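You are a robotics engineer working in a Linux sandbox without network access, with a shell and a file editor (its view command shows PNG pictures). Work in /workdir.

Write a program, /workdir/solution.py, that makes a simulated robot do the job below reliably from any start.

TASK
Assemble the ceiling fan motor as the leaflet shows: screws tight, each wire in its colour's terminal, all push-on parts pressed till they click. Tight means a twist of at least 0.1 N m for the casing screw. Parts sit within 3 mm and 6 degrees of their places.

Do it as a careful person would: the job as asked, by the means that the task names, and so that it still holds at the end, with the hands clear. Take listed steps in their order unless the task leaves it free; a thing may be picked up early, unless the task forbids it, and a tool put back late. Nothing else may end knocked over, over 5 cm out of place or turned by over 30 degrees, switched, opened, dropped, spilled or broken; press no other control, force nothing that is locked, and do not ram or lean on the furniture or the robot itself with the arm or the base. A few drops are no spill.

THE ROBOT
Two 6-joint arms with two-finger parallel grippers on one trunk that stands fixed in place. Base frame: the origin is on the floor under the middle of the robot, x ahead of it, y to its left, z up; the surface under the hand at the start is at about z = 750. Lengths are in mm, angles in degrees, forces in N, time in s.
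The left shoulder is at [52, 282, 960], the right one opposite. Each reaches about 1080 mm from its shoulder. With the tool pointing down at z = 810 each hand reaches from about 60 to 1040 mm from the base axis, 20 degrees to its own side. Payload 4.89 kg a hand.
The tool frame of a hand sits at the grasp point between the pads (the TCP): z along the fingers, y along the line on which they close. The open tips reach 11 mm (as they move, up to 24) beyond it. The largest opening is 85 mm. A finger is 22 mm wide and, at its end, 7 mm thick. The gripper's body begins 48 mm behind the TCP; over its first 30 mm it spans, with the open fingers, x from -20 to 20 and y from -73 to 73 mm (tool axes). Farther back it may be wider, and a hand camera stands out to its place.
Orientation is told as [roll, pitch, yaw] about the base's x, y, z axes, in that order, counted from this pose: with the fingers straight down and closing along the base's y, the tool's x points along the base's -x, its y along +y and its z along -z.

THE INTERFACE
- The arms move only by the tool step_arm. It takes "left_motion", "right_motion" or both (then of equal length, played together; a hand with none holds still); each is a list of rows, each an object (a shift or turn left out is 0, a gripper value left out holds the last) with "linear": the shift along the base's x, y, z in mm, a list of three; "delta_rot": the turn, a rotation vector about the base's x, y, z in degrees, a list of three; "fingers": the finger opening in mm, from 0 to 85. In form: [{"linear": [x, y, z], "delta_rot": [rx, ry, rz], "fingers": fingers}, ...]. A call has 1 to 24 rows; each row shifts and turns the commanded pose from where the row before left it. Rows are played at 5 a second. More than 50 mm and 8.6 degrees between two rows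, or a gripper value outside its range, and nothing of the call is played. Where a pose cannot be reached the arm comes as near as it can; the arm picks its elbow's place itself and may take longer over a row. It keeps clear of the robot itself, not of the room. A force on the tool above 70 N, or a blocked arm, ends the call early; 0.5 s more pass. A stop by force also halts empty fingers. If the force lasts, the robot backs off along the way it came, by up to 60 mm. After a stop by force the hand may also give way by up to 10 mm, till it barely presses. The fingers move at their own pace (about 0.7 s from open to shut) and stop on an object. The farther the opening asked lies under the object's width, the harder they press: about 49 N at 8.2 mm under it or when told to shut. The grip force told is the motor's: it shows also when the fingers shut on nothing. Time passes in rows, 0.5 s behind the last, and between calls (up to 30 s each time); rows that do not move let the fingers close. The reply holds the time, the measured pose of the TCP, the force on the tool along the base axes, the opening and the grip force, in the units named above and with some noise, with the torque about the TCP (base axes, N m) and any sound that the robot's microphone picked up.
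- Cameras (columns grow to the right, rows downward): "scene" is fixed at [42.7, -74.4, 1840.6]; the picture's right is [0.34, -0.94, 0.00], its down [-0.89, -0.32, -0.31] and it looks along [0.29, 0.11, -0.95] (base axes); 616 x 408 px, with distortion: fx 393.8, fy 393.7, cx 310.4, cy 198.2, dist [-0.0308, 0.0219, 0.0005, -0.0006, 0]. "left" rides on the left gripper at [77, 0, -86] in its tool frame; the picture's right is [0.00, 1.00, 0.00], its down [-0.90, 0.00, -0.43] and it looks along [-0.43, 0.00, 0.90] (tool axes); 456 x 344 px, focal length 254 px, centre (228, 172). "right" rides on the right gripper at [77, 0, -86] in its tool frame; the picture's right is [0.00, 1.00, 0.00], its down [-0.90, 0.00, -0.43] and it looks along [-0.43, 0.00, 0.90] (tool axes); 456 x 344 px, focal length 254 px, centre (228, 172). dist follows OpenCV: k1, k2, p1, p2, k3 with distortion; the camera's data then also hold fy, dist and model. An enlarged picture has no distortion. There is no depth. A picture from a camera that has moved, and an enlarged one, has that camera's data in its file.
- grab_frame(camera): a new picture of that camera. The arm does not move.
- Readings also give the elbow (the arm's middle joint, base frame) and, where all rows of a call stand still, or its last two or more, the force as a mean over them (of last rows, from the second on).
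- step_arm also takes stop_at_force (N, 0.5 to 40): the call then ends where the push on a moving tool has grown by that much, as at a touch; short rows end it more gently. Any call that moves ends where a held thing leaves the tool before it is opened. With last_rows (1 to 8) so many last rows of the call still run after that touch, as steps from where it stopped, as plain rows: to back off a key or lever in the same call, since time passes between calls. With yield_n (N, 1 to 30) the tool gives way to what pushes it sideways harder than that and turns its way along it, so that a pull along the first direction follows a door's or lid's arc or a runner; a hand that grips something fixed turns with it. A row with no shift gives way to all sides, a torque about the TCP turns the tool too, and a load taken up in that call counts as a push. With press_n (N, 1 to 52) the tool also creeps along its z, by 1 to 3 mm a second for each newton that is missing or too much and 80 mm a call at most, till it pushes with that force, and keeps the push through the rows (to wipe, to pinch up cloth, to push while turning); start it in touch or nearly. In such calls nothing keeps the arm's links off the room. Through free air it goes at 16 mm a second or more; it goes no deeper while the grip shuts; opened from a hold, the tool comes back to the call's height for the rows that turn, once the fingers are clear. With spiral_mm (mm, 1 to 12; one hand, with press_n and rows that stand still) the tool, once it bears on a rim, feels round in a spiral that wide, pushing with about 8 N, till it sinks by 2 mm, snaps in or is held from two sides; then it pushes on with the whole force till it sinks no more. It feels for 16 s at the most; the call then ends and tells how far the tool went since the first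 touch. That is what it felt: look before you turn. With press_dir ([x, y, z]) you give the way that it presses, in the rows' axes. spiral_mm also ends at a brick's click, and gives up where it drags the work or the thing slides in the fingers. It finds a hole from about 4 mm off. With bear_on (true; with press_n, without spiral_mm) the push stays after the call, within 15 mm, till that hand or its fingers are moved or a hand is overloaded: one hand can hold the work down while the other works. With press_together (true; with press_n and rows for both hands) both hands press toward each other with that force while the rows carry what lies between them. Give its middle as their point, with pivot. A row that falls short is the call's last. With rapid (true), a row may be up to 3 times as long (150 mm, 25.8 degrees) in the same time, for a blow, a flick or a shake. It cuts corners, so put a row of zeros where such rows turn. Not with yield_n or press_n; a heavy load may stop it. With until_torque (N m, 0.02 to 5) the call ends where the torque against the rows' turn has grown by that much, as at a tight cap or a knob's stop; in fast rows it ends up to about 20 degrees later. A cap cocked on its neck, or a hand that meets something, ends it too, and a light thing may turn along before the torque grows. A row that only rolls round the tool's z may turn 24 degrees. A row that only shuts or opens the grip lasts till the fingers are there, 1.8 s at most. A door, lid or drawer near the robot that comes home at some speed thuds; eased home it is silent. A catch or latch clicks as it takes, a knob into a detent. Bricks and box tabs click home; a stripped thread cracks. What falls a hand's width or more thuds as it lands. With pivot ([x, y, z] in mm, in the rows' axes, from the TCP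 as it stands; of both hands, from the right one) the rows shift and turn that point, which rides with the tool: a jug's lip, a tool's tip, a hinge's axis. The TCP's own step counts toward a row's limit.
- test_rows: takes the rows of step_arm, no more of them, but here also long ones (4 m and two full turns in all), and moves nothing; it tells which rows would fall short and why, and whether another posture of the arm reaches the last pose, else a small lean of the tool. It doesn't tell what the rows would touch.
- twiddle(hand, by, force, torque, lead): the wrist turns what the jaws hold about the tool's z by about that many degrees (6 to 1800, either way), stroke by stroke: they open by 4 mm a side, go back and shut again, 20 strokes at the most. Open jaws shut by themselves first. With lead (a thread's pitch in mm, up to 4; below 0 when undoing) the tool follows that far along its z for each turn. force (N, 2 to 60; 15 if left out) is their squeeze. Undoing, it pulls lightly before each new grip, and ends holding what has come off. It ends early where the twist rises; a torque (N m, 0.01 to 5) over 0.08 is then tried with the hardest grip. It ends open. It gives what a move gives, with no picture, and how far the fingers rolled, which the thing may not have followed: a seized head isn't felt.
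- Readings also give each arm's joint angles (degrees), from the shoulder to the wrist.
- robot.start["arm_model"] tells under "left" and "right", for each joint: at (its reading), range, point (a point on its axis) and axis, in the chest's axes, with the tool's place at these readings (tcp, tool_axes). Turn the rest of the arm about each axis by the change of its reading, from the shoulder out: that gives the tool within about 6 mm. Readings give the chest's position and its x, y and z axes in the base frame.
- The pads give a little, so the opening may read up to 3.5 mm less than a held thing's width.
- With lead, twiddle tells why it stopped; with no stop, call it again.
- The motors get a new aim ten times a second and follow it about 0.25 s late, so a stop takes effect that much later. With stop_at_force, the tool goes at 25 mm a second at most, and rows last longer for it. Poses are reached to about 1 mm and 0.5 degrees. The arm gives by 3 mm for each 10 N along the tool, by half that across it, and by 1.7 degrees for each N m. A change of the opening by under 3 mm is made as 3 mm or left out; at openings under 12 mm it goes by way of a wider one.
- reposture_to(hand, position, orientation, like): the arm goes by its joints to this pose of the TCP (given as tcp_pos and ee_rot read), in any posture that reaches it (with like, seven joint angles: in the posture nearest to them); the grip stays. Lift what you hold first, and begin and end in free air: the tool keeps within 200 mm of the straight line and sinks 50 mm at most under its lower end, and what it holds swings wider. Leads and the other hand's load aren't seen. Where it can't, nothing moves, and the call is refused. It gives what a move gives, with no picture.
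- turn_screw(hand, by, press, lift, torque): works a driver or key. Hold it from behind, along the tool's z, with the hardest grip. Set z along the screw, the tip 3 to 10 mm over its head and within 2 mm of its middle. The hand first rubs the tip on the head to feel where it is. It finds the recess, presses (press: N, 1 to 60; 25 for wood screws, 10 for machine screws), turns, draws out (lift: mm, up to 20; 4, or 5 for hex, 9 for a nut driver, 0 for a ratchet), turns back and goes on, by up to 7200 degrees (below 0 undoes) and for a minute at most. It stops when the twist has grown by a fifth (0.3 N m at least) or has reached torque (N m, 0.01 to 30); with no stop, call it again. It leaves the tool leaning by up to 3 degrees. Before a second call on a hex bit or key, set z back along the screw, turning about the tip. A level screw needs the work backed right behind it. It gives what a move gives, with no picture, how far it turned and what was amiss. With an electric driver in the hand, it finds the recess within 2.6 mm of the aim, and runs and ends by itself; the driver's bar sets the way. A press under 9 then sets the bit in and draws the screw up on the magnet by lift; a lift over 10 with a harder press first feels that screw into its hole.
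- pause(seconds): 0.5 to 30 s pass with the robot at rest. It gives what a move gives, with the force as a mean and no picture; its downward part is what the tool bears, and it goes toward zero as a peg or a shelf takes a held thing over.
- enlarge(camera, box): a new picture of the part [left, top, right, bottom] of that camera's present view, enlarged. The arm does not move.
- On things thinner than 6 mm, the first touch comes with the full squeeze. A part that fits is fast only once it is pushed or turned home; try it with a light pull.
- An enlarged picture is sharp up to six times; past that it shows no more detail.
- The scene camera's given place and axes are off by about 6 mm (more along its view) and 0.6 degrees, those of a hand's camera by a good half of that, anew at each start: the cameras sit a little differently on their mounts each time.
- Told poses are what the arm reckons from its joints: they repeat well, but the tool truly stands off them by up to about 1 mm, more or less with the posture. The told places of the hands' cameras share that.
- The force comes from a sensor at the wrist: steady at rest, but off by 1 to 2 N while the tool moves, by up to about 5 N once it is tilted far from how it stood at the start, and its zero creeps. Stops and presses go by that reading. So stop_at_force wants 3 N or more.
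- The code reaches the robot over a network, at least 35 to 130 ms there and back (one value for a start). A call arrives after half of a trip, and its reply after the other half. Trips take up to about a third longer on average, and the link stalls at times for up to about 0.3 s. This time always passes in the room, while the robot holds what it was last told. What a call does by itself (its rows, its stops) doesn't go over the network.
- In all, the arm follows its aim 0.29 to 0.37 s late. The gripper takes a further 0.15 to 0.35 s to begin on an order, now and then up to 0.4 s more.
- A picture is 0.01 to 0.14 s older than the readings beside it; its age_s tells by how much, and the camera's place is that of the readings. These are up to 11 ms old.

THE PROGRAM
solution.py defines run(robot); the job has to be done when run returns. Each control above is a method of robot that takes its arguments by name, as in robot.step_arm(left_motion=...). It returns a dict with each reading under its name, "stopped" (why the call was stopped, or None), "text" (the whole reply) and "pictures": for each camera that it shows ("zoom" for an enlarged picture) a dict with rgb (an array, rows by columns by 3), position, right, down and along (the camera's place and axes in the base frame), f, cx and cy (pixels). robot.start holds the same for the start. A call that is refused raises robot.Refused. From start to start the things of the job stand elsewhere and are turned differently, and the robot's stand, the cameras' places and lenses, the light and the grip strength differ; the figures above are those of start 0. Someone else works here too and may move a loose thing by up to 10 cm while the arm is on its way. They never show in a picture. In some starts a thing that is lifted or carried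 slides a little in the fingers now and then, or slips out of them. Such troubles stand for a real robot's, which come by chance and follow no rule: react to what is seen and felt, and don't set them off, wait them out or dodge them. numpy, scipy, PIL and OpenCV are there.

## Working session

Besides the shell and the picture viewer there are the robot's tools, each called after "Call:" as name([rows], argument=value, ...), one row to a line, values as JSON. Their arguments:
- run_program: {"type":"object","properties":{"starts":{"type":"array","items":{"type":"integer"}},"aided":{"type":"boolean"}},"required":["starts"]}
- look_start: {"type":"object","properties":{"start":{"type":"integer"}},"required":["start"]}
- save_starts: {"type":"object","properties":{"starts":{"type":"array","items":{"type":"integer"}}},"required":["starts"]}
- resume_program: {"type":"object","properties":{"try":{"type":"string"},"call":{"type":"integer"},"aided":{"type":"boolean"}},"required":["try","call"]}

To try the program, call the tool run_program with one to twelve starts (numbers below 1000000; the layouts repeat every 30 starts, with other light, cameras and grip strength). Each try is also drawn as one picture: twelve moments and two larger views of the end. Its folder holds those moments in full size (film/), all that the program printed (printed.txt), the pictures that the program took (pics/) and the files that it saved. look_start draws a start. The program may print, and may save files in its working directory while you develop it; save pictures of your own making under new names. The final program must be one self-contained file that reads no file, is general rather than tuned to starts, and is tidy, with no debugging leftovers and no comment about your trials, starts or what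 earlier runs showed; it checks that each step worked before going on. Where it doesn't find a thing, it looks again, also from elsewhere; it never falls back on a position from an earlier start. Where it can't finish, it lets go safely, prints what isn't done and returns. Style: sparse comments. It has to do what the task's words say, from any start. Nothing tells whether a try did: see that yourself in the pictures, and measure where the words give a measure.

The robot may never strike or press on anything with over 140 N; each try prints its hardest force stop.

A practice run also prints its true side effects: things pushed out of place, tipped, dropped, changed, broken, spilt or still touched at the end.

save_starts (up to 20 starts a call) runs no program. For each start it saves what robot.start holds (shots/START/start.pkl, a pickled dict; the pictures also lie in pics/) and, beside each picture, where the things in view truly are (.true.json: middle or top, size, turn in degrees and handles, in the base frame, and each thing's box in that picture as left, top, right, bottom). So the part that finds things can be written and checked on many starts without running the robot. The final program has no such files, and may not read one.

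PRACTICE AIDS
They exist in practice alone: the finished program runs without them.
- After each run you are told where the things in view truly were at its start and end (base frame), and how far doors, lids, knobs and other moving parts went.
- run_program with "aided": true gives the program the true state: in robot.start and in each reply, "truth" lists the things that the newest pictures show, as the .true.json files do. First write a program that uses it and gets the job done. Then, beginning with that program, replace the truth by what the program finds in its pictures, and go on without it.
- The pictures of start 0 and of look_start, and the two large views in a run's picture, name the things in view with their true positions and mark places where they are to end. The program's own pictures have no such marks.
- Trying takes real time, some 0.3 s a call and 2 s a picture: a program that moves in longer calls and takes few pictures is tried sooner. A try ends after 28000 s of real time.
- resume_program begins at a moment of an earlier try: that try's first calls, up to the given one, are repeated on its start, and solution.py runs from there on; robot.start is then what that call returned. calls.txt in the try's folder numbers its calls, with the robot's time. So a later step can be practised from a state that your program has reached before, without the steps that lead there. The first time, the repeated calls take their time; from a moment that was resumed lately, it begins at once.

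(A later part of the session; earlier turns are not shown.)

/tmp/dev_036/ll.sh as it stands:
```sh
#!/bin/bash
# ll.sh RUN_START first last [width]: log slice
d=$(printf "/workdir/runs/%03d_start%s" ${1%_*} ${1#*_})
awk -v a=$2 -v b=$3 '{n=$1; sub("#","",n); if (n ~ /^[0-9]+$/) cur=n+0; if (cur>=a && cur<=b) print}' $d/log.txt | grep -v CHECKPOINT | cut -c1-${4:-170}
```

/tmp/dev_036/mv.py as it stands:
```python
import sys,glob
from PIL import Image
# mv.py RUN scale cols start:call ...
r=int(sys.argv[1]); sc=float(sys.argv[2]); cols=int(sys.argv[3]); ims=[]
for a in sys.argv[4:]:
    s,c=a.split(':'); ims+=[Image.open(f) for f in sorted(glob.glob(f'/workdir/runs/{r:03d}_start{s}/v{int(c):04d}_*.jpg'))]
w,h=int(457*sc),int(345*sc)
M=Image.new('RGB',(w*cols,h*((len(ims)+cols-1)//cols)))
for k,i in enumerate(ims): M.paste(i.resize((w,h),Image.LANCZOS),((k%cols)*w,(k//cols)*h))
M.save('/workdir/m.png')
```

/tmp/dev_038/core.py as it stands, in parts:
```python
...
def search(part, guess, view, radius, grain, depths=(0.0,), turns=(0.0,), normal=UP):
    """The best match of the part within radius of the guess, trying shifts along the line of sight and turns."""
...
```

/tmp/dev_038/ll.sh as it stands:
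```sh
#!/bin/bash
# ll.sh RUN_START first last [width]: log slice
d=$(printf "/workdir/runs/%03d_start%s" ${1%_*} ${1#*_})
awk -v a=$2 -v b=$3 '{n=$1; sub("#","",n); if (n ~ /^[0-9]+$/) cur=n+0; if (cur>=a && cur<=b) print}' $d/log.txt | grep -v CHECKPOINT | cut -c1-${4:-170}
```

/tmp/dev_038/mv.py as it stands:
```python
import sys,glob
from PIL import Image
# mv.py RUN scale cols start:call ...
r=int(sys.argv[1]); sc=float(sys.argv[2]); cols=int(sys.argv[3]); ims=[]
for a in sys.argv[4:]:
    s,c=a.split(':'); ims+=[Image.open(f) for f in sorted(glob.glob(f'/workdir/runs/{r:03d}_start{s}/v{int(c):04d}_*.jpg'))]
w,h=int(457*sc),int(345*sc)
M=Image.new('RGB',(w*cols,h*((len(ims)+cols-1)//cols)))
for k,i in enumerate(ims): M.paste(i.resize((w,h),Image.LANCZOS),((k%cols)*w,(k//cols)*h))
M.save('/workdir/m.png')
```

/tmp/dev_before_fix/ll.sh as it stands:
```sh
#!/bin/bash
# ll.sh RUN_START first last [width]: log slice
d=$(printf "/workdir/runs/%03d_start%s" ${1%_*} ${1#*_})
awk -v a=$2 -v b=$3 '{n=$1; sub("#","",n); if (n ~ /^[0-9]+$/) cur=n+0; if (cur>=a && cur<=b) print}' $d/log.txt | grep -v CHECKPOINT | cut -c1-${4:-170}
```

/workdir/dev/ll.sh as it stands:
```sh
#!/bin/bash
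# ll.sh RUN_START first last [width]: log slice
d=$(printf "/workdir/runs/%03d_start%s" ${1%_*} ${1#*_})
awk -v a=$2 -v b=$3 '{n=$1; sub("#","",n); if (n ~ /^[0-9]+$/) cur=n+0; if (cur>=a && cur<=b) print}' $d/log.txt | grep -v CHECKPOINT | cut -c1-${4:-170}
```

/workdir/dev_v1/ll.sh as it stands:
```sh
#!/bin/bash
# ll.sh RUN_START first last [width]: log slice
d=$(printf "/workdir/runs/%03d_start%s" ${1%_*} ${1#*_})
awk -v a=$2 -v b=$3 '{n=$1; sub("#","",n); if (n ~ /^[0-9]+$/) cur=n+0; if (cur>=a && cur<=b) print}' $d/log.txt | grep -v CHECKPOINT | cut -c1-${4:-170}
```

```bash
cd /workdir && grep -E "inspect|spot red b|TROUBLE|STEP|pick" runs/038_start139/log.txt | cut -c1-200; cat dev/parts.py
```

```text
#0 t0 STEP 0 finding the parts
#54 t62 spot red bearing (([-149.0,347.0] 0.93) ([53.0,-415.0] 0.40))
#54 t62 STEP 1 red bearing
#65 t108 inspect red bearing left <363.8,354.9,779.8 t0.2 b-109 y-0.0> 0.93
#66 t108 pick red bearing left <363.8,354.9,798.2 t180.0 b0 y180.0> 32 46 0.00
#76 t123 TROUBLE Trouble('the red bearing slipped out')
#88 t136 inspect red bearing left <433.3,238.0,771.6 t1.7 b102 y0.0> 0.01
#92 t139 spot red bearing (([-115.0,273.0] 0.78))
#97 t144 inspect red bearing left <398.9,282.4,772.9 t1.1 b-143 y-0.0> 0.25
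#103 t156 inspect red bearing right <567.7,-398.9,790.0 t27.9 b-66 y1.0> 0.16
#109 t161 inspect red bearing right <499.6,-394.2,770.9 t0.4 b44 y0.0> 0.14
#127 t179 spot red bearing (([-114.0,273.0] 0.68))
#133 t190 inspect red bearing left <398.7,282.3,773.1 t2.2 b-104 y-0.0> 0.24
#137 t192 spot red bearing (([-115.0,272.0] 0.74))
#142 t197 inspect red bearing left <399.1,282.2,772.3 t1.5 b-131 y-0.0> 0.25
#159 t211 spot red bearing (([-114.0,272.0] 0.75) ([51.0,-417.0] 0.43))
#165 t222 inspect red bearing left <398.6,282.1,773.9 t1.1 b-95 y-0.0> 0.25
#169 t224 spot red bearing (([-114.0,272.0] 0.75))
#174 t229 inspect red bearing left <398.4,282.1,773.6 t2.2 b-105 y-0.0> 0.25
#180 t241 inspect red bearing right <569.0,-397.1,787.0 t52.8 b-89 y0.6> 0.19
#186 t246 inspect red bearing right <490.8,-396.4,786.0 t0.9 b-44 y-0.0> 0.12
#204 t265 spot red bearing (([-112.0,274.0] 0.55) ([-24.0,-407.0] 0.42))
#210 t276 inspect red bearing left <398.1,282.3,773.5 t0.5 b-2 y-0.0> 0.25
#214 t278 spot red bearing (([-114.0,273.0] 0.74))
#219 t284 inspect red bearing left <398.5,282.2,773.8 t1.2 b-75 y-0.0> 0.25
#225 t295 inspect red bearing right <491.1,-398.8,781.1 t1.9 b-174 y0.0> 0.12
#231 t300 inspect red bearing right <569.6,-395.7,787.8 t1.8 b70 y-0.0> 0.15


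@dataclass(eq=False)
class Part:
    """A thing's looks and measures in its own axes: z up as it is fitted, from -foot to top."""

    name: str
    shape: Callable
    radius: float
    top: float = 0.0
    foot: float = 0.0
    colour: str = None
    flesh: np.ndarray = None  # points that show the colour
    texture: Callable = None  # a shape of edges whose direction alone is sure
    period: float = 0.0  # the turn after which it looks the same; 0 if it is round
    rests: tuple = ()  # the ways it may lie: tilt, and height of its origin
    width: float = 0.0  # between the pads
    depth: float = 0.0  # of the finger tips below its top
    aside: float = 0.0  # of its axis from the pads' middle, along the tool's x
    waist: tuple = ()  # where along it the pads go when it lies, and its width there
    squeeze: float = 99.0  # how far under its width the fingers are sent
    sure: float = 0.56  # the likeness from which on it counts as found

    @property
    def extent(self):
        return max(self.radius, self.top, self.foot)

    @property
    def grain(self):
        return 0.3 + self.extent / 110

    def reaches(self, *sizes):
        return np.array(sizes) * (0.6 + self.extent / 70)

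    def turns(self, tilt, grain):
        lever = self.radius if self.period else max(self.top, self.foot, self.radius) * np.sin(np.radians(tilt))
        period = self.period if self.period and not tilt else 360
        return np.linspace(0, period, max(1, int(np.radians(period) * lever / (2.6 * grain))), endpoint=False)


TABLE_DROP, TABLE_FRONT = 12.0, -235.0
BOLT_CIRCLE = 87.0
CUP_AT = vec(0, 34, 0)
TERMINAL_AT = {"red": vec(-16, -30, 0), "blue": vec(0, -30, 0), "black": vec(16, -30, 0)}
SLOTS = thrice(rim(3.7, 0, 12, (0, 180), (BOLT_CIRCLE, 2.5)), rim(3.7, 0, 12, (180, 360), (BOLT_CIRCLE, -2.5)))
SHAFT = turned((6.35, 97.8), (7.95, 95.8), (7.95, 3.3), (12.25, 3.3), (12.25, 0), step=2)


def thread(eye):
    return np.vstack([rim(2.85, z, 3, (bearing(eye) - 45, bearing(eye) + 45)) for z in range(-9, 4)])


def round_shaft(part):
    """The part without the edges that the shaft hides."""
    def shape(eye):
        edges, toward = part.shape(eye), heading(bearing(eye))
        return edges[(edges[:, :3] @ toward > 0) | (np.abs(edges[:, :3] @ np.cross(UP, toward)) > 9)]

    return replace(part, shape=shape)


SHAFT_TOP = Part("shaft", turned((6.35, 0), (7.95, -2), (7.95, -14), step=0.7), 8, foot=14)
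SCREW_HOLE = Part("screw hole", rims((2.65, 0)), 2.7)
SCREW_HEAD = Part("screw head", turned((4.45, 0), (5.5, -1.5), (5.5, -4.2), step=0.4), 5.5, foot=4.2)
BIT = Part("bit", turned((3, 15.5), (3, 4), (0.7, 0), step=0.5), 3, top=15.5, colour="black", flesh=line([0, 0, 3], [0, 0, 13]))
SEAT = Part("bearing seat", rims((19.0, 0), (17.1, 0)), 19)
CASING_RIM = Part(
    "casing rim", joined(rims((95.65, 19)), thrice(rim(7, 19, 20, at=(BOLT_CIRCLE, 0)), rim(2.65, 19, 12, at=(BOLT_CIRCLE, 0)))),
    96, top=19, foot=11, period=120)
LOWER_CASING = replace(CASING_RIM, name="lower casing", shape=joined(CASING_RIM.shape, SEAT.shape, rims((75.2, 3), (64.6, -1))))
RED_BEARING = Part("red bearing", rims((15.55, 0), (13.47, 0), (8.68, 0), (6.6, 0), (5.9, -0.75)), 16, foot=10,
                   colour="red", flesh=rim(11, 0, 12), width=32, depth=5)
BLUE_BEARING = Part("blue bearing", rims((17.05, 0), (15, 0), (11.07, 0), (9, 0), (8.3, -0.8)), 17.5, foot=11,
                    colour="blue", flesh=rim(13, 0, 12), width=35, depth=5)
ROTOR = Part("rotor", rims((72.15, 0), (64.6, 0), (74.35, -4), (62.4, -3.5)), 74.4, foot=20.5,
             colour="grey", flesh=rim(68.5, 0, 24), width=12.4, depth=16)
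STATOR = Part("stator", joined(rims((61.1, 0), (55.9, 1), (44.2, 1), (6.35, 97.8)), SHAFT), 61, top=97.8, foot=23.2,
              colour="copper", flesh=rim(50, 1, 40), rests=((10.5, 21),), width=16, depth=45, sure=0.44)
SPACER = Part("spacer", joined(turned((11.4, 8.5), (11.4, -8.5)), lambda eye: rim(9.03, np.sign(eye[2]) * 8.5)), 11.4,
              top=8.5, foot=8.5, colour="brass", flesh=rim(10.2, 7, 12), rests=((90, 11.4),), width=22.8, depth=5,
              waist=(-10.5, 22.8))
UPPER_CASING = Part(
    "upper casing", joined(rims((101.25, 0), (56.9, 25.9), (21.82, 38.5), (18.13, 39.15), (9.04, 32.3)), SLOTS),
    101.3, top=39.2, foot=4.3, colour="black", flesh=rim(45, 28, 24), period=120, width=43.5, depth=8)
SCREW = Part("screw", turned((4.45, 9.6), (5.5, 8.2), (5.5, 5.4), (2.9, 5.4), (2.9, -9.2), (2.2, -10.4), step=0.6),
             5.5, top=9.6, foot=10.4, colour="grey", flesh=line([0, 0, -8], [0, 0, 9], 8), texture=thread,
             rests=((80, 0), (55, 4), (30, 4), (180, 6)), width=11, depth=4.8, aside=-4, waist=(-9.5, 5.7), sure=0.58)
COLLAR = Part("stop collar", rims((13, -0.6), (8.95, 0), (8.27, -1.2)), 13, foot=10,
              colour="grey", flesh=rim(11, 0, 12), width=25.5, depth=8)
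HOLDER = Part(
    "terminal holder", fixed(rim(11.8, 0, 40), rim(8.07, 0, 30), *[rim(r, -0.2, 50, at=CUP_AT) for r in (16.6, 15.1)],
                             *[rim(r, -0.45, int(4 * r), at=at) for at in TERMINAL_AT.values() for r in (6.7, 3.23)],
                             frame((-24, -37), (24, -23), -1.15)),
    51, foot=18, colour="blue", flesh=rim(4.5, 0, 8, at=TERMINAL_AT["blue"]), period=360, width=23.5, depth=13)
CAPACITOR = Part("capacitor", turned((13.55, 23), (13.55, -21.1), (11.45, -23), step=1.5), 13.6, top=23, foot=23,
                 colour="grey", flesh=line([0, 0, -20], [0, 0, 20], 8), rests=((90, 13.5),), width=27, depth=17,
                 waist=(-9, 27), sure=0.5)
WIRES = {
    colour: Part(f"{colour} wire", turned((1.4, 38.7), (1.4, 0), (2.83, 0), (3.6, -0.6), (3.6, -18), step=0.8), 3.6,
                 top=38.7, foot=28, colour=colour, flesh=np.vstack([rim(2.3, z, 4) for z in (-11, -6, -1)]), rests=((90, 3.6),),
                 width=7.3, depth=49, waist=(-24, 7.3))
    for colour in TERMINAL_AT}
CAP = Part("rubber cap", turned((10, 0), (11.95, -2.2), (12, -17)), 12, foot=17,
           colour="black", flesh=rim(10, -3, 12), rests=((90, 12),), width=24, depth=7, waist=(-21, 24), squeeze=3.5)
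DRIVER = Part(
    "screwdriver", turned((6, 102), (12.2, 98.5), (15.6, 92), (15.8, 89), (15.8, 44), (14, 34), (12.2, 24.5), (12.6, 10),
                          (12.1, 3), (7, 0), (3, 0), (3, -86.5), (3, -98), (0.7, -102), step=2, bands=(89, 24.5, -86.5)),
    16, top=102, foot=102, colour="red", flesh=line([0, 0, 4], [0, 0, 20], 6), rests=((85.5, 11),), width=31.5,
    depth=48, waist=(16, 24.8), sure=0.44)

# The most distinctive first: each one found rules out its place for the rest.
PARTS = [BLUE_BEARING, RED_BEARING, HOLDER, UPPER_CASING, STATOR, DRIVER, ROTOR, COLLAR, CAPACITOR, CAP, SPACER,
         *WIRES.values(), SCREW]


def postures(part):
    return ((0, part.foot), *part.rests)


def outline(part, pose):
    """Upright cylinders that hold the part: top middle and radius."""
    if part is STATOR:
        return [(pose.point(0, 0, 8), 63), (pose.point(0, 0, 50), 10), (pose.point(0, 0, part.top), 10)]
    if part is UPPER_CASING:
        return [(pose.at, 102), (pose.point(0, 0, 27), 79), (pose.point(0, 0, part.top), 22)]
    if part is HOLDER:
        return [(pose.at, 13), (pose.point(*CUP_AT), 17), *[(pose.point(*at), 10) for at in TERMINAL_AT.values()]]
    if pose.tilt < 20:
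        return [(pose.point(0, 0, part.top), part.radius)]
    heights = np.linspace(-part.foot, part.top, int((part.top + part.foot) / max(part.radius, 6)) + 2)
    sizes = np.where((heights < -5) & (part is DRIVER), 5, part.radius)
    inward = np.clip(heights, 0.5 * sizes - part.foot, part.top - 0.5 * sizes)
    return [(pose.point(0, 0, z) + size * UP, size) for z, size in zip(inward, sizes)]


def open_ground(view, board, cylinders):
    """Where the view shows the table or the board rather than one of the cylinders."""
    def paint(points, value):
        cv2.fillConvexPoly(mask, cv2.convexHull(np.clip(view.project(points), -5e3, 5e3).astype(np.int32)), value)

    mask = np.zeros(view.rgb.shape[:2], np.float32)
    below = board.local(view.eye)
    paint([board.point(np.clip(below[0] + x, TABLE_FRONT + 4, 260), np.clip(below[1] + y, -580, 580), -TABLE_DROP)
           for x in (-300, 300) for y in (-400, 400)], 1.0)
    for top, radius in cylinders:
        if flat(top - view.eye) < 500:
            paint(np.vstack([rim(radius + 2, z, 16, at=top)[:, :3] for z in (board.at[2], top[2])]), 0.0)
    return mask


def spot(part, views, board, cylinders):
    """Places in far views that look like the part, the likeliest first."""
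    grain = max(0.9, part.extent / 30)
    knots = []
    for view in views:
        scale = view.f / (view.eye[2] - board.at[2])
        window = (int(2 * min(part.extent, 3 * part.radius) * scale) + 1,) * 2
        ground = open_ground(view, board, cylinders)
        a, b = [wave * ground for wave in edge_field(view.blurred(0.5 * grain * scale))]
        roundness = cv2.blur(np.hypot(a, b), window) - np.hypot(cv2.blur(a, window), cv2.blur(b, window))
        interest = roundness * np.minimum(cv2.blur(view.mask(part.colour) * ground, window), 0.15) * ground
        for _ in range(12):
            _, value, _, pixel = cv2.minMaxLoc(interest)
            cv2.circle(interest, pixel, int(0.7 * window[0]), 0.0, -1)
            knots.append((value, view, pixel))
    found = []
    for value, view, pixel in sorted(knots, key=lambda knot: -knot[0])[:36 if part.colour == "grey" else 12]:
        for tilt, height in postures(part) if value > 0 else ():
            guess = Pose(view.on_level(pixel, board.at[2] + height), turn_y(tilt))
            found.append(search(part, guess, view, 0.8 * part.extent + 3, grain, turns=part.turns(tilt, grain)))
    places = []
    for pose, score in sorted(found, key=lambda entry: -entry[1]):
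        if score > 0.2 and board.local(pose.at)[0] > TABLE_FRONT + 2 and all(flat(pose.at - other.at) > 0.7 * part.extent + 8 for other, _ in places):
            places.append((pose, score))
    return places


def crossing(part, guess, views, radius):
    """Where the lines of sight to the part meet, and how well it matched in the worst view."""
    normal, moment, scores = np.zeros((3, 3)), np.zeros(3), []
    for view in views:
        seen, score = search(part, guess, view, radius, part.grain, normal=unit(view.eye - guess.at) if part is BIT else UP)
        sight = unit(seen.at - view.eye)
        across = np.eye(3) - np.outer(sight, sight)
        normal, moment, scores = normal + across, moment + across @ view.eye, scores + [score]
    return np.linalg.solve(normal + 1e-3 * np.eye(3), moment + 1e-3 * guess.at), min(scores)


def pin_down(part, guess, views, radius=5.0, play=2.0):
    """The part's pose from two views and a guess that is good to radius (mm) and play (degrees); and the fit's quality."""
    spin = play if part.period or guess.tilt > 5 else 0.01
    start = Pose(crossing(part, guess, views, radius)[0], guess.axes)
    return fit_pose(part.shape, start, views, (2, 2, 3, play, play, spin), part.reaches(2.0, 1.2, 0.7, 0.5))


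def weakest_side(part, pose, view):
    """How well the picture's edges run with the part's, in the direction where they do so least."""
    pixels, normals = trace(view, pose.edges(part.shape(pose.local(view.eye))))
    angle = 2 * np.arctan2(normals[:, 1], normals[:, 0])
    cosine, sine = [view.sample(wave, pixels) for wave in edge_field(view.blurred(0.5 * part.grain * view.scale(pose.at)))]
    weights = np.maximum(np.cos(angle - np.radians(np.arange(0, 360, 45))[:, None]), 0)
    weights = weights[weights.mean(1) > 0.1]
    return (weights @ (cosine * np.cos(angle) + sine * np.sin(angle)) / weights.sum(1)).min()


def likeness(part, pose, views, share):
    """A fit's merit: its edges' direction and place, and the colour in the view with the least glare."""
    if part.extent < 1.8 * part.radius:
        direction = np.mean([weakest_side(part, pose, view) for view in views])
    else:
        direction = np.mean([search(replace(part, colour=None), pose, view, 0, part.grain)[1] for view in views])
    cover = max(view.sample(view.mask(part.colour), view.project(pose.edges(part.flesh)[:, :3])).mean()
                for view in views) if part.colour else 1
    return float((direction + share) / 2 * min(1, 0.2 + 1.6 * cover))


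def identify(part, views, near, level, radius, slopes=()):
    """The part's pose in two close views, and how well it matches. It may lie any way on about that level,
    or be tipped by one of the slopes (rotations)."""
    grain = 0.35 + part.extent / 70
    sight = unit(near - views[0].eye)
    level_guesses, tipped_guesses = [], []
    for tilt, height in postures(part):
        plane = Pose(near + sight * (level + height - near[2]) / sight[2])
        sheets = [Sheet(view, part, plane, radius + 6, grain) for view in views]
        for slope in (None, *slopes) if not tilt else (None,):
            for angle in np.arange(0, 120, 1.5) if part.period == 120 else part.turns(tilt, grain):
                axes = turn_z(angle) @ turn_y(tilt)
                pose = Pose(plane.at, axes if slope is None else slope @ axes)
                hits = [sheet.best(pose, radius + 6 * i) for i, sheet in enumerate(sheets)]
                (level_guesses if slope is None else tipped_guesses).append((hits[0][1] + hits[1][1], hits[0][0]))
    fits = []
    for guesses in (level_guesses, tipped_guesses):
        for _, pose in sorted(guesses, key=lambda guess: -guess[0])[:6]:
            for reach in (12, 2):
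                pose, share = pin_down(part, pose, views, reach, 8 if pose.tilt > 5 else 2)
            fits.append((pose, likeness(part, pose, views, share) - 0.03 * (guesses is tipped_guesses)))
    return max(fits, key=lambda fit: fit[1])
```

```bash
cd /workdir && python3 dev/mv.py 38 1.4 2 139:97 139:65; dev/ll.sh 38_139 66 80
```

```text
#66 t108 pick red bearing left <363.8,354.9,798.2 t180.0 b0 y180.0> 32 46 0.00
  67 L2  f=46 p[363.7,354.3,812.7] r[0.0,0.0,-0.1] F[0.3,-0.1,0.5] op46.2 g0 
  68 L2  p[364.6,355.7,811.8] r[0.0,0.0,-0.1] F[0.3,-0.4,0.6] op46.2 g0 
  69 L2  p[364.0,354.6,811.9] r[0.0,0.0,-0.1] F[0.7,0.5,0.7] op46.2 g0 
  70 L7 stop_at_force=4 p[363.3,354.9,797.8] r[0.0,0.0,0.4] F[0.1,0.3,1.1] op46.2 g0 
  71 L1  f=0 p[363.4,354.8,797.9] r[0.0,0.0,0.4] F[-0.2,-0.4,1.0] op31.8 g49 
  72 L1  p[363.4,354.8,797.9] r[0.0,0.0,0.4] F[0.3,-0.1,1.3] op31.8 g48 
  73 L5  p[363.4,354.7,822.9] r[0.0,0.1,0.4] F[0.1,-0.1,-0.4] op31.8 g48 
  75 L18  p[414.6,238.7,834.4] r[0.0,-0.1,40.3] F[0.0,-0.5,0.0] op0.0 g39 stopped in row 7 (left hand): the held thing left the tool; the commanded pose is now the measur
  76 L3  p[414.7,238.6,834.5] r[0.0,-0.1,40.3] F[0.3,0.0,-0.2] op0.0 g39 
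#76 t123 TROUBLE Trouble('the red bearing slipped out')
  78 L1  p[414.9,238.5,836.8] r[0.0,-0.1,40.3] F[-0.2,0.7,0.0] op0.0 g40 
  79 L13  f=85 p[581.4,10.9,862.7] r[0.3,0.1,-0.2] F[0.2,0.1,0.6] op84.7 g0 
```

View /workdir/m.png

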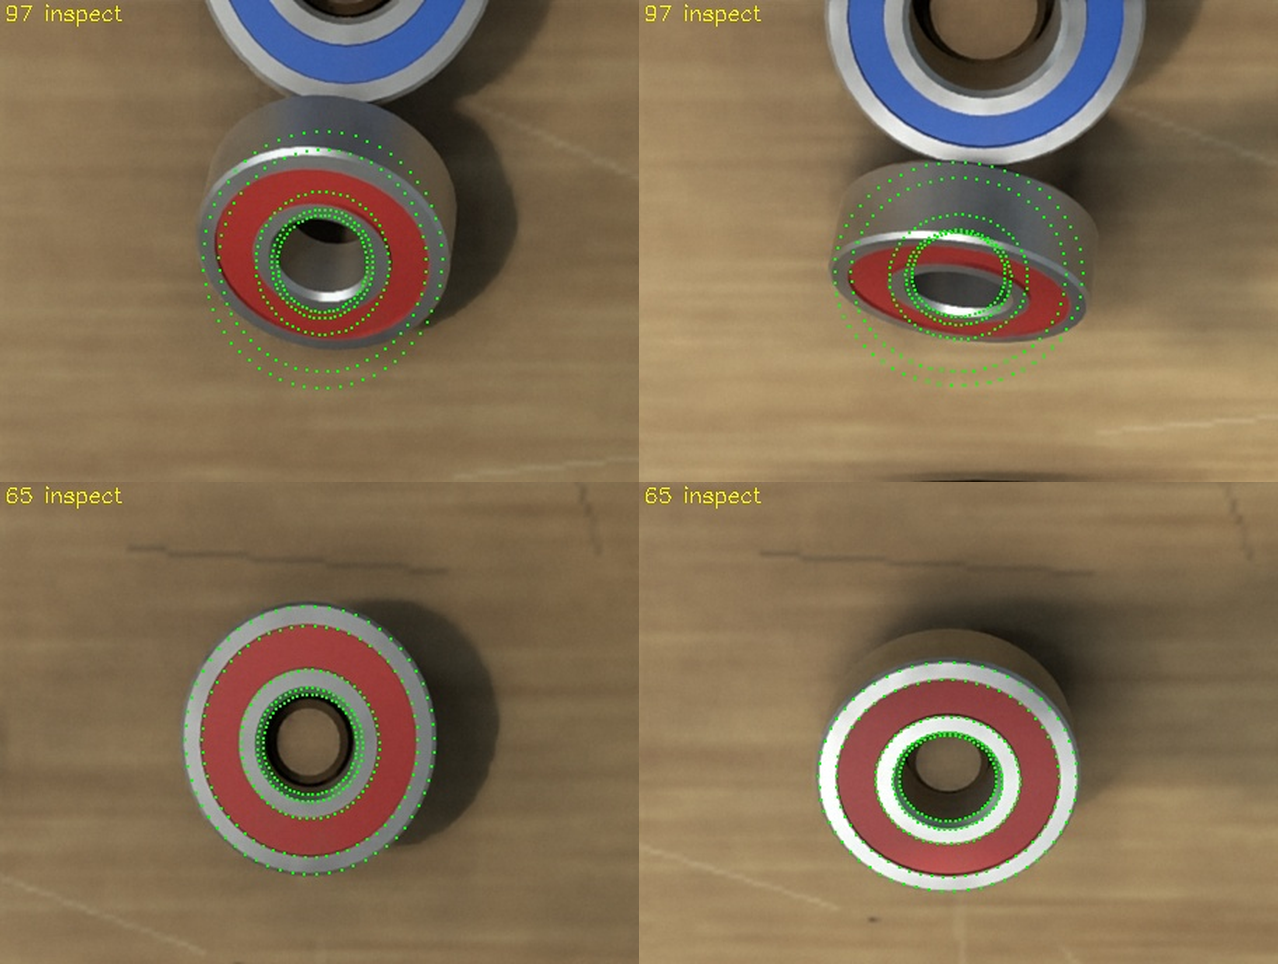

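```bash
cd /workdir && dev/ll.sh 38_129 160 226 230
```

```text
  161 L23  f=85 p[435.5,412.0,862.9] r[0.0,0.0,-45.1] F[-0.5,0.2,0.1] op85.2 g0 
  163 L6  f=85 p[389.4,456.0,846.8] r[0.0,0.0,-45.1] F[-0.3,-0.3,0.2] op85.2 g0 
#164 t249 inspect spacer left <385.9,466.6,761.8 t88.3 b86 y85.9> 0.72
#165 t249 pick spacer left <385.2,456.1,787.8 t180.0 b0 y-94.1> 22.80 34.80 54.75
  166 L18  f=35 p[385.9,455.7,805.6] r[-0.1,0.2,86.1] F[0.1,-0.1,0.2] op35.3 g0 
  167 L2  p[385.1,456.3,805.8] r[-0.2,0.2,86.1] F[0.2,0.1,0.5] op35.3 g0 
  168 L2  p[385.1,456.1,805.7] r[0.4,-0.1,85.5] F[-0.5,-0.4,0.4] op35.3 g0 
  169 L12 stop_at_force=4 p[385.4,456.3,785.4] r[-0.2,-0.2,86.1] F[0.3,0.0,0.4] op35.3 g0 TOUCH
  170 L1  p[385.3,456.2,787.2] r[-0.2,-0.3,86.1] F[0.0,0.1,-0.1] op35.3 g0 
  171 L1  f=0 p[384.9,456.3,788.5] r[-0.2,-0.3,86.1] F[-0.4,0.0,3.3] op20.4 g51 
  172 L1  p[384.9,456.3,788.5] r[-0.2,-0.3,86.1] F[-0.5,-0.2,3.4] op20.4 g51 
  173 L5  p[385.2,456.0,812.3] r[-0.2,-0.2,86.1] F[0.1,0.3,-0.9] op19.7 g51 
  174 L24  p[406.7,393.3,851.5] r[-1.5,3.4,68.4] F[-0.2,0.5,-0.1] op0.0 g37 stopped in row 4 (left hand): the held thing left the tool; the commanded pose is now the measured one
  175 L3  p[406.8,393.4,851.3] r[-1.7,3.6,68.5] F[-0.1,0.7,-0.4] op0.0 g37 
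#175 t271 TROUBLE Trouble('the spacer slipped out')
  177 L1  p[406.8,393.3,859.4] r[-1.7,3.6,68.5] F[0.0,0.2,-0.5] op0.0 g38 
  178 L19  f=85 p[632.2,11.0,970.6] r[0.1,-0.2,-0.1] F[-0.2,0.3,0.0] op85.2 g0 
  180 L6  f=85 p[567.0,10.4,955.5] r[0.1,-0.2,0.0] F[-0.1,-0.3,0.7] op85.2 g0 
#181 t280 measure shaft <564.0,10.3,889.8 t0.0 b-0 y-0.1> <564.1,10.2,889.2 t1.0 b-8 y-0.1> 0.79
  183 L17  f=85 p[479.0,400.8,863.1] r[0.2,0.1,-0.1] F[0.0,-0.4,0.5] op85.2 g0 
  185 L6  f=85 p[414.2,400.6,846.8] r[-0.3,0.2,-0.1] F[0.1,0.3,0.1] op85.2 g0 
#186 t286 inspect spacer left <418.5,379.1,752.4 t92.6 b176 y176.3> 0.13
  187 L9  f=85 p[467.8,280.4,1041.3] r[0.1,13.9,0.4] F[-0.3,0.0,0.0] op85.2 g0 
#190 t289 spot spacer (([-150.0,344.0] 0.57) ([-184.0,463.0] 0.53))
  192 L10  f=85 p[482.3,353.8,860.1] r[0.1,0.0,0.1] F[-0.2,-0.4,0.3] op85.2 g0 
  194 L6  f=85 p[417.7,353.6,844.3] r[0.1,-0.1,-0.4] F[0.2,-0.2,0.4] op85.2 g0 
#195 t295 inspect spacer left <415.0,355.0,754.6 t2.7 b-131 y0.0> 0.39
  197 L1  p[417.5,353.6,847.1] r[0.1,-0.1,-0.4] F[-0.4,-0.5,0.1] op85.2 g0 
  198 L9  f=85 p[428.7,425.0,862.9] r[-0.3,0.0,-44.8] F[0.2,-1.0,-0.1] op85.2 g0 
  200 L6  f=85 p[382.4,471.4,846.9] r[0.2,-0.1,-45.2] F[0.1,0.2,0.7] op85.2 g0 
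#201 t302 inspect spacer left <381.3,464.3,763.3 t4.0 b45 y0.0> 0.45
  203 L1  p[382.4,471.2,852.4] r[0.2,-0.1,-45.2] F[-0.1,-0.2,0.1] op85.2 g0 
  204 L6  f=85 p[432.5,408.5,862.7] r[0.1,0.0,-44.8] F[-0.2,0.2,0.0] op85.2 g0 
  206 L6  f=85 p[386.4,455.1,847.5] r[0.1,0.2,-45.3] F[0.1,-0.3,0.2] op85.2 g0 
#207 t307 inspect spacer left <381.6,461.4,763.9 t37.9 b90 y-5.4> 0.76
#208 t307 pick spacer left <381.6,478.3,785.6 t142.1 b-90 y179.9> 22.80 36.80 0.09
  209 L9  f=37 p[383.4,463.3,843.2] r[-22.3,-6.6,-16.1] F[-0.3,0.9,-0.6] op36.7 g0 the left forearm leant on something, up to 52 N stops so far: 1 stopped in row 7 (left hand): the arm was blocked (forearm on something outside); t
  210 L3  p[383.4,463.2,843.3] r[-22.3,-6.6,-16.1] F[-0.2,0.5,-0.5] op36.7 g0 stops so far: 1
#210 t316 TROUBLE Trouble('the left arm was stopped on its way')
  212 L1  p[383.0,463.1,850.7] r[-22.3,-6.6,-16.1] F[-0.4,1.2,-0.8] op36.7 g0 stops so far: 1
  213 L21  f=85 p[632.0,9.6,971.0] r[0.0,-0.1,0.0] F[-0.4,-0.4,-0.2] op85.2 g0 stops so far: 1
  215 L6  f=85 p[567.1,9.9,954.9] r[0.0,-0.1,0.0] F[-0.1,-0.2,0.2] op85.2 g0 stops so far: 1
#216 t324 measure shaft <564.1,10.2,889.8 t0.0 b-0 y-0.1> <564.3,10.1,889.1 t0.8 b-20 y-0.1> 0.80
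  218 L18  f=85 p[428.9,413.8,853.1] r[-0.1,0.2,-44.8] F[-0.2,-0.4,0.8] op85.2 g0 stops so far: 1
  220 L6  f=85 p[383.7,458.9,836.7] r[-0.1,0.0,-45.4] F[-0.4,-0.6,0.2] op85.2 g0 stops so far: 1
#221 t331 inspect spacer left <381.4,461.2,763.8 t38.2 b89 y13.9> 0.73
#222 t331 pick spacer left <381.6,478.2,785.5 t141.8 b-91 y-166.1> 22.80 30.80 37.36
  223 L8  f=31 p[381.9,465.1,839.7] r[-21.2,-9.9,-24.9] F[-0.2,0.4,-0.7] op30.5 g0 the left forearm leant on something, up to 45 N stops so far: 2 stopped in row 7 (left hand): the arm was blocked (forearm on something outside); t
  224 L3  p[381.8,464.9,839.7] r[-21.3,-10.0,-24.9] F[-0.2,0.7,-0.5] op30.5 g0 stops so far: 2
#224 t339 TROUBLE Trouble('the left arm was stopped on its way')
  226 L1  p[381.7,464.7,847.1] r[-21.2,-10.0,-24.9] F[-0.5,-0.2,-1.2] op30.5 g0 stops so far: 2
```

```bash
cd /workdir && grep -nE "STEP (1[4-9]|2)" runs/038_start137/log.txt; a=$(grep -E "STEP 15" runs/038_start137/log.txt | sed 's/#\([0-9]*\).*/\1/'); b=$(grep -E "STEP 18" runs/038_start137/log.txt | sed 's/#\([0-9]*\).*/\1/'); dev/ll.sh 38_137 $((a+18)) $((b+8)) 250
```

```text
75:#87 t143 STEP 2 rotor
732:#708 t1692 STEP 14 finding how the motor stands
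749:#731 t1723 STEP 15 stop collar
775:#759 t1768 STEP 16 terminal holder
814:#799 t1840 STEP 17 turning the holder
819:#805 t1848 STEP 18 capacitor
865:#851 t1939 STEP 19 red wire
894:#881 t2002 STEP 20 blue wire
  749 L1  f=0 p[264.8,159.6,796.0] r[3.7,0.0,30.3] F[0.2,-0.5,0.4] op26.0 g49 
  750 L1  p[264.8,159.6,796.0] r[3.7,0.0,30.3] F[0.3,-0.4,0.3] op26.0 g49 
  751 L5  p[264.6,159.5,820.6] r[3.8,0.0,30.3] F[0.1,-0.5,0.0] op26.0 g49 
  753 L12  p[415.7,9.4,922.8] r[-0.4,0.0,-1.1] F[0.4,-0.4,0.6] op26.0 g49 
#754 t1756 in hand stop collar <0.5,0.2,16.1 t179.7 b-87 y156.6> <0.5,0.4,16.0 t178.8 b105 y179.2> 0.89
  755 L2  p[416.3,8.4,923.2] r[1.2,-0.3,-1.5] F[0.2,-0.2,0.1] op26.0 g49 
  756 L2  p[416.2,8.3,923.1] r[1.2,-0.3,-1.5] F[0.2,-0.4,0.1] op26.0 g49 
  757 L24 stop_at_force=8 p[415.3,8.8,874.9] r[1.2,-0.3,-1.0] F[0.5,0.0,0.5] op26.0 g49 
  758 L9 stop_at_force=8 p[415.2,8.6,862.5] r[1.2,-0.3,-1.0] F[0.4,-0.4,1.0] op26.0 g49 TOUCH
#758 t1766 insert 0.82 [415.8,8.5,861.7]
#758 t1766 let go 0.82 0
  759 L1  f=34 p[415.2,8.7,862.5] r[1.2,-0.3,-1.0] F[0.7,-0.5,0.7] op34.8 g0 
#759 t1768 STEP 16 terminal holder
  761 L2  p[415.6,8.4,927.3] r[1.2,-0.3,-1.0] F[0.2,-0.2,0.1] op34.8 g0 
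  762 L8  f=85 p[483.0,9.1,969.7] r[-0.1,0.1,-0.1] F[0.4,-0.5,0.2] op85.2 g0 
  764 L6  f=85 p[418.8,8.9,953.9] r[-0.1,0.1,-0.1] F[0.5,-0.4,0.2] op85.2 g0 
#765 t1774 measure shaft <415.4,9.2,888.0 t0.0 b-0 y-1.3> <415.4,9.5,887.7 t0.3 b47 y-1.3> 0.86
  766 L14  p[429.0,360.5,1438.7] r[0.0,-0.2,-0.1] F[0.7,-0.2,0.1] op85.2 g0 
  768 R24  f=85 p[277.2,-36.0,856.1] r[-0.1,0.0,0.3] F[0.0,-0.1,0.8] op85.2 g0 
  769 R2  p[277.0,-36.0,855.7] r[-0.1,0.0,0.3] F[-0.4,0.2,0.9] op85.2 g0 
  771 R5  f=85 p[227.0,-35.5,836.8] r[-0.1,0.0,-0.2] F[-0.2,0.4,0.9] op85.2 g0 
#772 t1786 inspect terminal holder right <240.0,-34.8,778.8 t0.2 b16 y-123.9> 0.80
#773 t1786 pick terminal holder right <240.0,-34.8,789.8 t180.0 b0 y146.1> 23.50 37.50 1.13
  774 R6  f=38 p[240.1,-35.0,811.9] r[-0.2,0.0,-33.9] F[0.1,-0.3,0.7] op37.5 g0 
  775 R2  p[239.9,-35.2,811.8] r[0.3,0.0,-33.8] F[0.4,-0.4,0.8] op37.5 g0 
  776 R2  p[238.8,-35.4,811.9] r[0.3,0.0,-33.8] F[0.2,-0.1,0.8] op37.5 g0 
  777 R11 stop_at_force=4 p[240.2,-35.6,791.3] r[-0.5,0.1,-33.8] F[0.4,0.0,1.1] op37.5 g0 
  778 R1  f=0 p[240.2,-35.6,791.3] r[-0.5,0.1,-34.3] F[0.5,0.0,1.5] op22.5 g49 
  779 R1  p[240.1,-35.6,791.3] r[-0.5,0.1,-34.3] F[0.2,-0.2,1.2] op22.5 g49 
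  780 R5  p[239.9,-36.3,816.7] r[-0.5,0.1,-34.3] F[0.0,-0.1,0.6] op22.5 g49 
  782 R18  p[414.5,10.6,926.4] r[-0.1,-0.1,88.5] F[-0.3,0.1,0.7] op22.5 g49 
#783 t1810 in hand terminal holder <0.7,-0.0,11.7 t179.7 b-95 y80.2> <0.8,-0.3,11.2 t179.6 b-119 y32.3> 0.80
  784 R2  p[414.3,9.7,926.5] r[-0.6,-0.1,88.4] F[-0.1,-0.2,0.7] op22.5 g49 
  785 R24 stop_at_force=8 p[414.6,10.1,887.6] r[-0.5,-0.1,87.9] F[-0.6,0.2,1.8] op22.5 g49 TOUCH
#785 t1816 insert 12.17 [415.0,10.3,874.7]
  786 R4 press_n=15 p[415.0,10.4,887.2] r[-0.2,-0.1,87.9] F[-1.6,-1.7,14.1] op22.5 g49 
  787 R4 press_n=28 p[414.8,10.5,880.8] r[-0.2,0.0,87.9] F[-4.5,-4.2,24.8] op22.5 g49 
  788 R4 press_n=38 p[414.9,10.7,879.0] r[-0.2,-0.2,88.0] F[-6.9,-3.8,35.3] op22.5 g49 
  789 R4 press_n=2 p[414.9,10.4,879.0] r[-0.1,-0.3,87.9] F[-1.4,1.2,3.0] op22.5 g49 
#789 t1823 let go 3.57 0
  790 R1  f=30 p[414.9,10.4,879.0] r[-0.1,-0.3,87.9] F[-0.2,0.1,0.8] op30.5 g0 
  791 R1  p[415.0,8.4,906.1] r[-0.2,0.2,87.9] F[0.1,0.0,0.5] op30.5 g0 
  792 R1  f=22 p[415.1,8.5,906.2] r[-0.2,0.2,88.0] F[0.0,-0.4,0.4] op22.5 g0 
  793 R11 stop_at_force=5.0 p[414.7,8.5,885.0] r[-0.2,0.2,88.0] F[0.1,0.3,1.2] op22.5 g0 
  794 R4 press_n=15 p[414.8,8.5,871.4] r[-0.2,0.2,88.0] F[0.0,-0.1,1.1] op22.5 g0 
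  795 R4 press_n=28 p[412.8,9.4,865.4] r[0.4,-0.2,87.9] F[-8.1,-2.5,18.6] op34.5 g7 
  796 R4 press_n=40 p[415.4,9.2,869.2] r[0.0,-0.2,87.9] F[-3.6,-4.7,41.6] op23.5 g18 
  797 R4 press_n=50 p[415.5,9.2,869.2] r[0.1,-0.4,87.9] F[-4.7,-5.9,48.5] op23.5 g18 
  798 R4 press_n=2 p[414.4,9.1,869.8] r[0.0,-0.2,87.9] F[1.3,-0.3,2.8] op22.5 g0 stopped in row 4 (right hand): the held thing left the tool; the commanded pose is now the measured one
#798 t1839 thumb 0 -18.56
  799 R1  p[414.3,8.8,905.0] r[0.0,-0.2,87.9] F[0.0,0.2,0.2] op22.5 g0 
#799 t1840 STEP 17 turning the holder
  801 R1  p[414.6,9.1,929.2] r[0.0,-0.2,87.9] F[-0.2,0.1,0.3] op22.5 g0 
  802 R14  f=85 p[455.2,8.3,939.8] r[0.2,0.1,0.0] F[-0.1,0.2,0.6] op85.2 g0 
  804 R5  f=85 p[403.9,9.3,921.1] r[0.2,0.1,0.0] F[-0.2,-0.1,0.6] op85.2 g0 
#805 t1848 measure terminal holder <416.4,9.3,864.3 t0.0 b79 y-1.4> 0.33
#805 t1848 STEP 18 capacitor
  807 R1  p[404.0,9.1,930.7] r[0.2,0.1,0.0] F[-0.2,-0.3,0.5] op85.2 g0 
  808 R5  f=85 p[457.0,8.7,940.1] r[-0.3,0.1,0.0] F[0.1,0.0,0.6] op85.2 g0 
  810 R5  f=85 p[405.1,9.2,921.2] r[0.2,0.0,0.0] F[-0.2,0.3,0.7] op85.2 g0 
#811 t1853 measure terminal holder <416.8,8.7,863.9 t0.0 b89 y-1.5> 0.33
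  812 R24  p[268.8,-130.2,1480.1] r[-0.3,-0.2,0.0] F[0.2,-0.4,0.6] op85.2 g0 
```

```bash
cd /workdir && cat > dev/t26.py <<'EOF'
import glob,re,sys
for name in sys.argv[2:]:
  print('=====',name)
  for f in sorted(glob.glob(f'/workdir/runs/{sys.argv[1]}_start*/log.txt')):
    on=False; out=[]
    for l in open(f):
        if 'STEP' in l: on = l.strip().endswith(name)
        if not on: continue
        m=re.search(r'press_n=(\d+).*?p\[[^,]+,[^,]+,([\d.]+)\].*?F\[([^\]]+)\]',l)
        if m and m[1]!='2': out.append(f"{m[1]}{'s' if 'spiral' in l else ''}:{m[2]}/{m[3].split(',')[2]}"+('*' if re.search('snap|click',l) else ''))
        elif re.search('heard.*(snap|click)',l): out.append('*')
        m=re.search(r'(insert|let go|thumb \d+) ([-\d.]+)',l)
        if m: out.append(f"{m[1]}={m[2]}")
    if out: print(f.split('/')[-2][1:], ' '.join(out)[:230])
EOF
python3 dev/t26.py '03[268]' 'terminal holder' 'red bearing' 'blue bearing'
```

```text
===== terminal holder
32_start10 15:880.6/13.1 28:875.9/22.3* let go=-0.20
32_start12 15:881.1/10.0 28:879.3/25.9 38:873.9/34.4* let go=-1.79
32_start14 15:879.5/11.8 28:874.0/21.9* let go=0.36
36_start44 insert=9.63 15:879.9/11.1 28:874.6/20.3* let go=-0.08
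36_start47 insert=11.28 15:880.8/9.7 28:879.0/25.7 38:873.6/34.7* let go=-1.32
36_start48 insert=11.82 15:884.2/8.5 28:880.6/25.7 38:875.5/35.7* let go=-0.58
36_start49 insert=11.29 15:882.0/11.1 28:880.0/26.0 38:874.0/34.4* let go=-1.71
36_start61 insert=9.83 15:880.3/11.9 28:874.6/17.5* let go=0.23
38_start121 insert=11.42 15:881.0/8.9 28:879.2/26.7 38:874.1/33.0* let go=-0.89
38_start125 insert=10.58 15:880.9/10.7 28:878.7/27.1 38:874.2/36.7* let go=-1.32
38_start126 insert=12.33 15:883.0/8.8 28:879.9/26.0 38:875.0/34.9* let go=0.23
38_start127 insert=12.52 15:884.8/13.9 28:878.3/25.0 38:873.1/32.7* let go=-0.19
38_start133 insert=12.16 15:882.5/6.5 28:879.7/27.3 38:874.3/31.1* let go=-0.34
38_start134 insert=12.10 15:880.9/10.1 28:878.8/27.1 38:873.0/34.6* let go=-1.50
38_start135 insert=11.30 15:883.7/10.2 28:881.8/26.8 38:876.1/34.4* let go=-1.80
38_start136 insert=10.84 15:881.9/9.6 28:877.2/26.0 38:872.2/35.3* let go=-2.67
38_start137 insert=12.17 15:887.2/14.1 28:880.8/24.8 38:879.0/35.3 let go=3.57 15:871.4/1.1 28:865.4/18.6 40:869.2/41.6 50:869.2/48.5 thumb 0=-18.56
38_start138 insert=11.79 15:881.1/8.8 28:879.1/26.3 38:874.2/32.6* let go=-0.71
===== red bearing
32_start10 let go=1.96 15:801.9/14.3 28:801.7/29.3 40:800.6/38.6* thumb 1=0.73
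32_start11 let go=1.25 15:802.0/14.2 28:801.8/29.3 40:801.0/39.1* thumb 1=0.53
32_start12 let go=1.13 15:800.8/11.8* thumb 1=0.52
32_start13 let go=0.77 15:801.6/14.7 28:800.9/28.8* thumb 1=-0.21
32_start14 let go=2.15 15:802.1/13.2 28:801.9/28.1 40:800.7/38.7* thumb 1=1.01
32_start15 let go=1.50 15:801.9/15.9 28:800.8/27.0* thumb 1=0.74
32_start16 let go=3.78 15:802.0/14.3 28:800.9/26.2* thumb 1=0.19
32_start17 let go=2.38 15:801.7/14.8 28:801.0/28.2* thumb 1=0.85
32_start18 let go=1.11 15:802.1/14.6 28:801.9/29.1 40:800.8/40.6* thumb 1=0.61
32_start19 let go=1.73 15:802.7/14.4 28:801.7/27.1* thumb 1=0.27
36_start41 insert=1.85 let go=1.85 15:802.2/13.5 28:802.1/29.3 40:801.0/38.8* thumb 1=-0.33
36_start43 insert=2.21 let go=2.21 15:802.0/15.5 28:801.1/28.3* thumb 1=-1.37
36_start44 insert=1.47 let go=1.47 15:801.7/15.8 28:800.8/26.2* thumb 1=0.13
36_start45 insert=0.61 let go=0.61 15:802.4/15.4 28:801.4/27.5* thumb 1=-0.92
36_start46 insert=1.03 let go=1.03 15:801.9/15.7 28:800.8/27.4* thumb 1=-0.71
36_start47 insert=1.66 let go=1.66 15:801.6/14.9 28:800.5/27.6* thumb 1=0.00
36_start48 insert=1.68 let go=1.68 15:802.0/15.1 28:801.8/27.6 40:801.2/38.4* thumb 1=-0.58
36_start49 insert=1.86 let go=1.86 15:801.8/16.8 28:801.6/28.0 40:800.6/40.4* thumb 1=-0.74
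36_start61 insert=0.47 let go=0.47 15:801.6/14.2 28:801.4/26.6 40:800.5/39.2* thumb 1=-0.73
36_start69 insert=0.93 let go=0.93 15:802.1/14.4 28:801.9/27.5 40:801.1/39.7* thumb 1=-0.64
38_start121 insert=1.67 let go=1.67 15:801.2/15.4 28:800.9/28.2 40:800.2/40.4* thumb 1=-0.76
38_start125 insert=0.96 let go=0.96 15:800.8/14.3* thumb 1=-1.02
38_start126 insert=1.24 let go=1.24 15:801.6/17.0 28:801.5/26.8 40:800.8/40.2* thumb 1=-0.52
38_start127 insert=1.11 let go=1.11 15:802.1/15.8 28:801.9/28.1 40:801.1/38.6* thumb 1=-1.12
38_start129 insert=1.29 let go=1.29 15:802.3/16.1 28:802.2/27.2 40:801.1/39.2* thumb 1=-0.88
38_start133 insert=1.52 let go=1.52 15:801.8/12.8 28:801.7/27.5 40:800.8/40.5* thumb 1=-0.28
38_start134 insert=3.82 let go=3.82 15:802.0/13.5 28:800.7/25.6* thumb 1=-0.35
38_start135 insert=2.11 let go=2.11 15:802.7/15.5 28:801.6/27.0* thumb 1=-1.48
38_start136 insert=1.08 let go=1.08 15:801.6/14.5 28:801.4/27.8 40:800.2/39.1* thumb 1=-0.67
38_start137 insert=2.15 let go=2.15 15:801.7/15.4 28:800.4/28.1* thumb 1=-0.56
38_start138 insert=2.25 let go=2.25 15:802.4/14.9 28:801.3/28.1* thumb 1=-0.16
===== blue bearing
32_start10 let go=0.75 15:861.2/14.6 28:860.1/26.1* thumb 1=0.52
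32_start11 let go=1.26 15:861.7/14.3 28:861.4/28.9 40:860.7/41.1* thumb 1=0.63
32_start12 let go=3.48 15:861.4/14.0 28:860.1/27.7* thumb 1=0.42
32_start14 let go=0.48 15:861.7/14.7 28:861.4/28.6 40:860.7/41.3* thumb 1=1.05
32_start16 let go=2.51 15:861.5/14.5 28:860.3/28.4* thumb 1=0.19
32_start19 let go=0.66 15:862.2/16.3 28:861.4/28.2* thumb 1=0.27
36_start41 insert=1.02 let go=1.02 15:861.6/15.8 28:861.4/28.2 40:860.3/38.9* thumb 1=-0.53
36_start43 insert=0.83 let go=0.83 15:861.8/15.1 28:860.7/28.0* thumb 1=-1.37
36_start44 insert=1.79 let go=1.79 15:861.5/14.0 28:861.3/27.6 40:860.4/39.2* thumb 1=-0.05
36_start45 insert=0.14 let go=0.14 15:862.0/14.0 28:861.7/28.9 40:860.6/40.0* thumb 1=-1.12
36_start46 insert=0.04 let go=0.04 15:861.5/15.5 28:861.2/28.5 40:860.3/38.5* thumb 1=-0.71
36_start47 insert=1.17 let go=1.17 15:860.9/15.0 28:860.9/29.3 40:859.7/39.4* thumb 1=-0.20
36_start48 insert=0.67 let go=0.67 15:861.5/14.6 28:861.3/27.0 40:860.4/39.7* thumb 1=-0.88
36_start49 insert=0.68 let go=0.68 15:861.4/14.2 28:860.2/27.8* thumb 1=-0.64
36_start61 insert=1.26 let go=1.26 15:861.2/14.7 28:861.0/29.3 40:859.7/39.0* thumb 1=-0.93
36_start69 insert=0.64 let go=0.64 15:861.6/15.6 28:861.1/27.9 40:860.4/39.6* thumb 1=-0.84
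38_start121 insert=0.52 let go=0.52 15:860.6/14.7 28:859.6/26.2* thumb 1=-0.96
38_start125 insert=0.59 let go=0.59 15:861.2/15.9 28:860.4/27.3* thumb 1=-1.22
38_start126 insert=1.12 let go=1.12 15:861.6/13.9 28:861.5/27.4 40:860.4/40.1* thumb 1=-0.72
38_start127 insert=0.53 let go=0.53 15:861.6/15.6 28:860.6/28.0* thumb 1=-1.12
38_start133 insert=1.25 let go=1.25 15:861.2/15.1 28:859.3/26.8* thumb 1=-0.28
38_start134 insert=1.09 let go=1.09 15:861.4/14.2 28:860.6/27.1* thumb 1=-0.74
38_start135 insert=0.83 let go=0.83 15:862.2/15.2 28:862.1/27.5 40:861.0/40.7* thumb 1=-1.58
38_start136 insert=0.08 let go=0.08 15:860.9/16.6 28:860.1/27.8* thumb 1=-0.37
38_start137 insert=1.10 let go=1.10 15:860.9/14.9 28:860.8/26.6 40:859.9/39.1* thumb 1=-0.66
38_start138 insert=1.47 let go=1.47 15:861.8/15.1 28:860.7/27.1* thumb 1=-0.26
```

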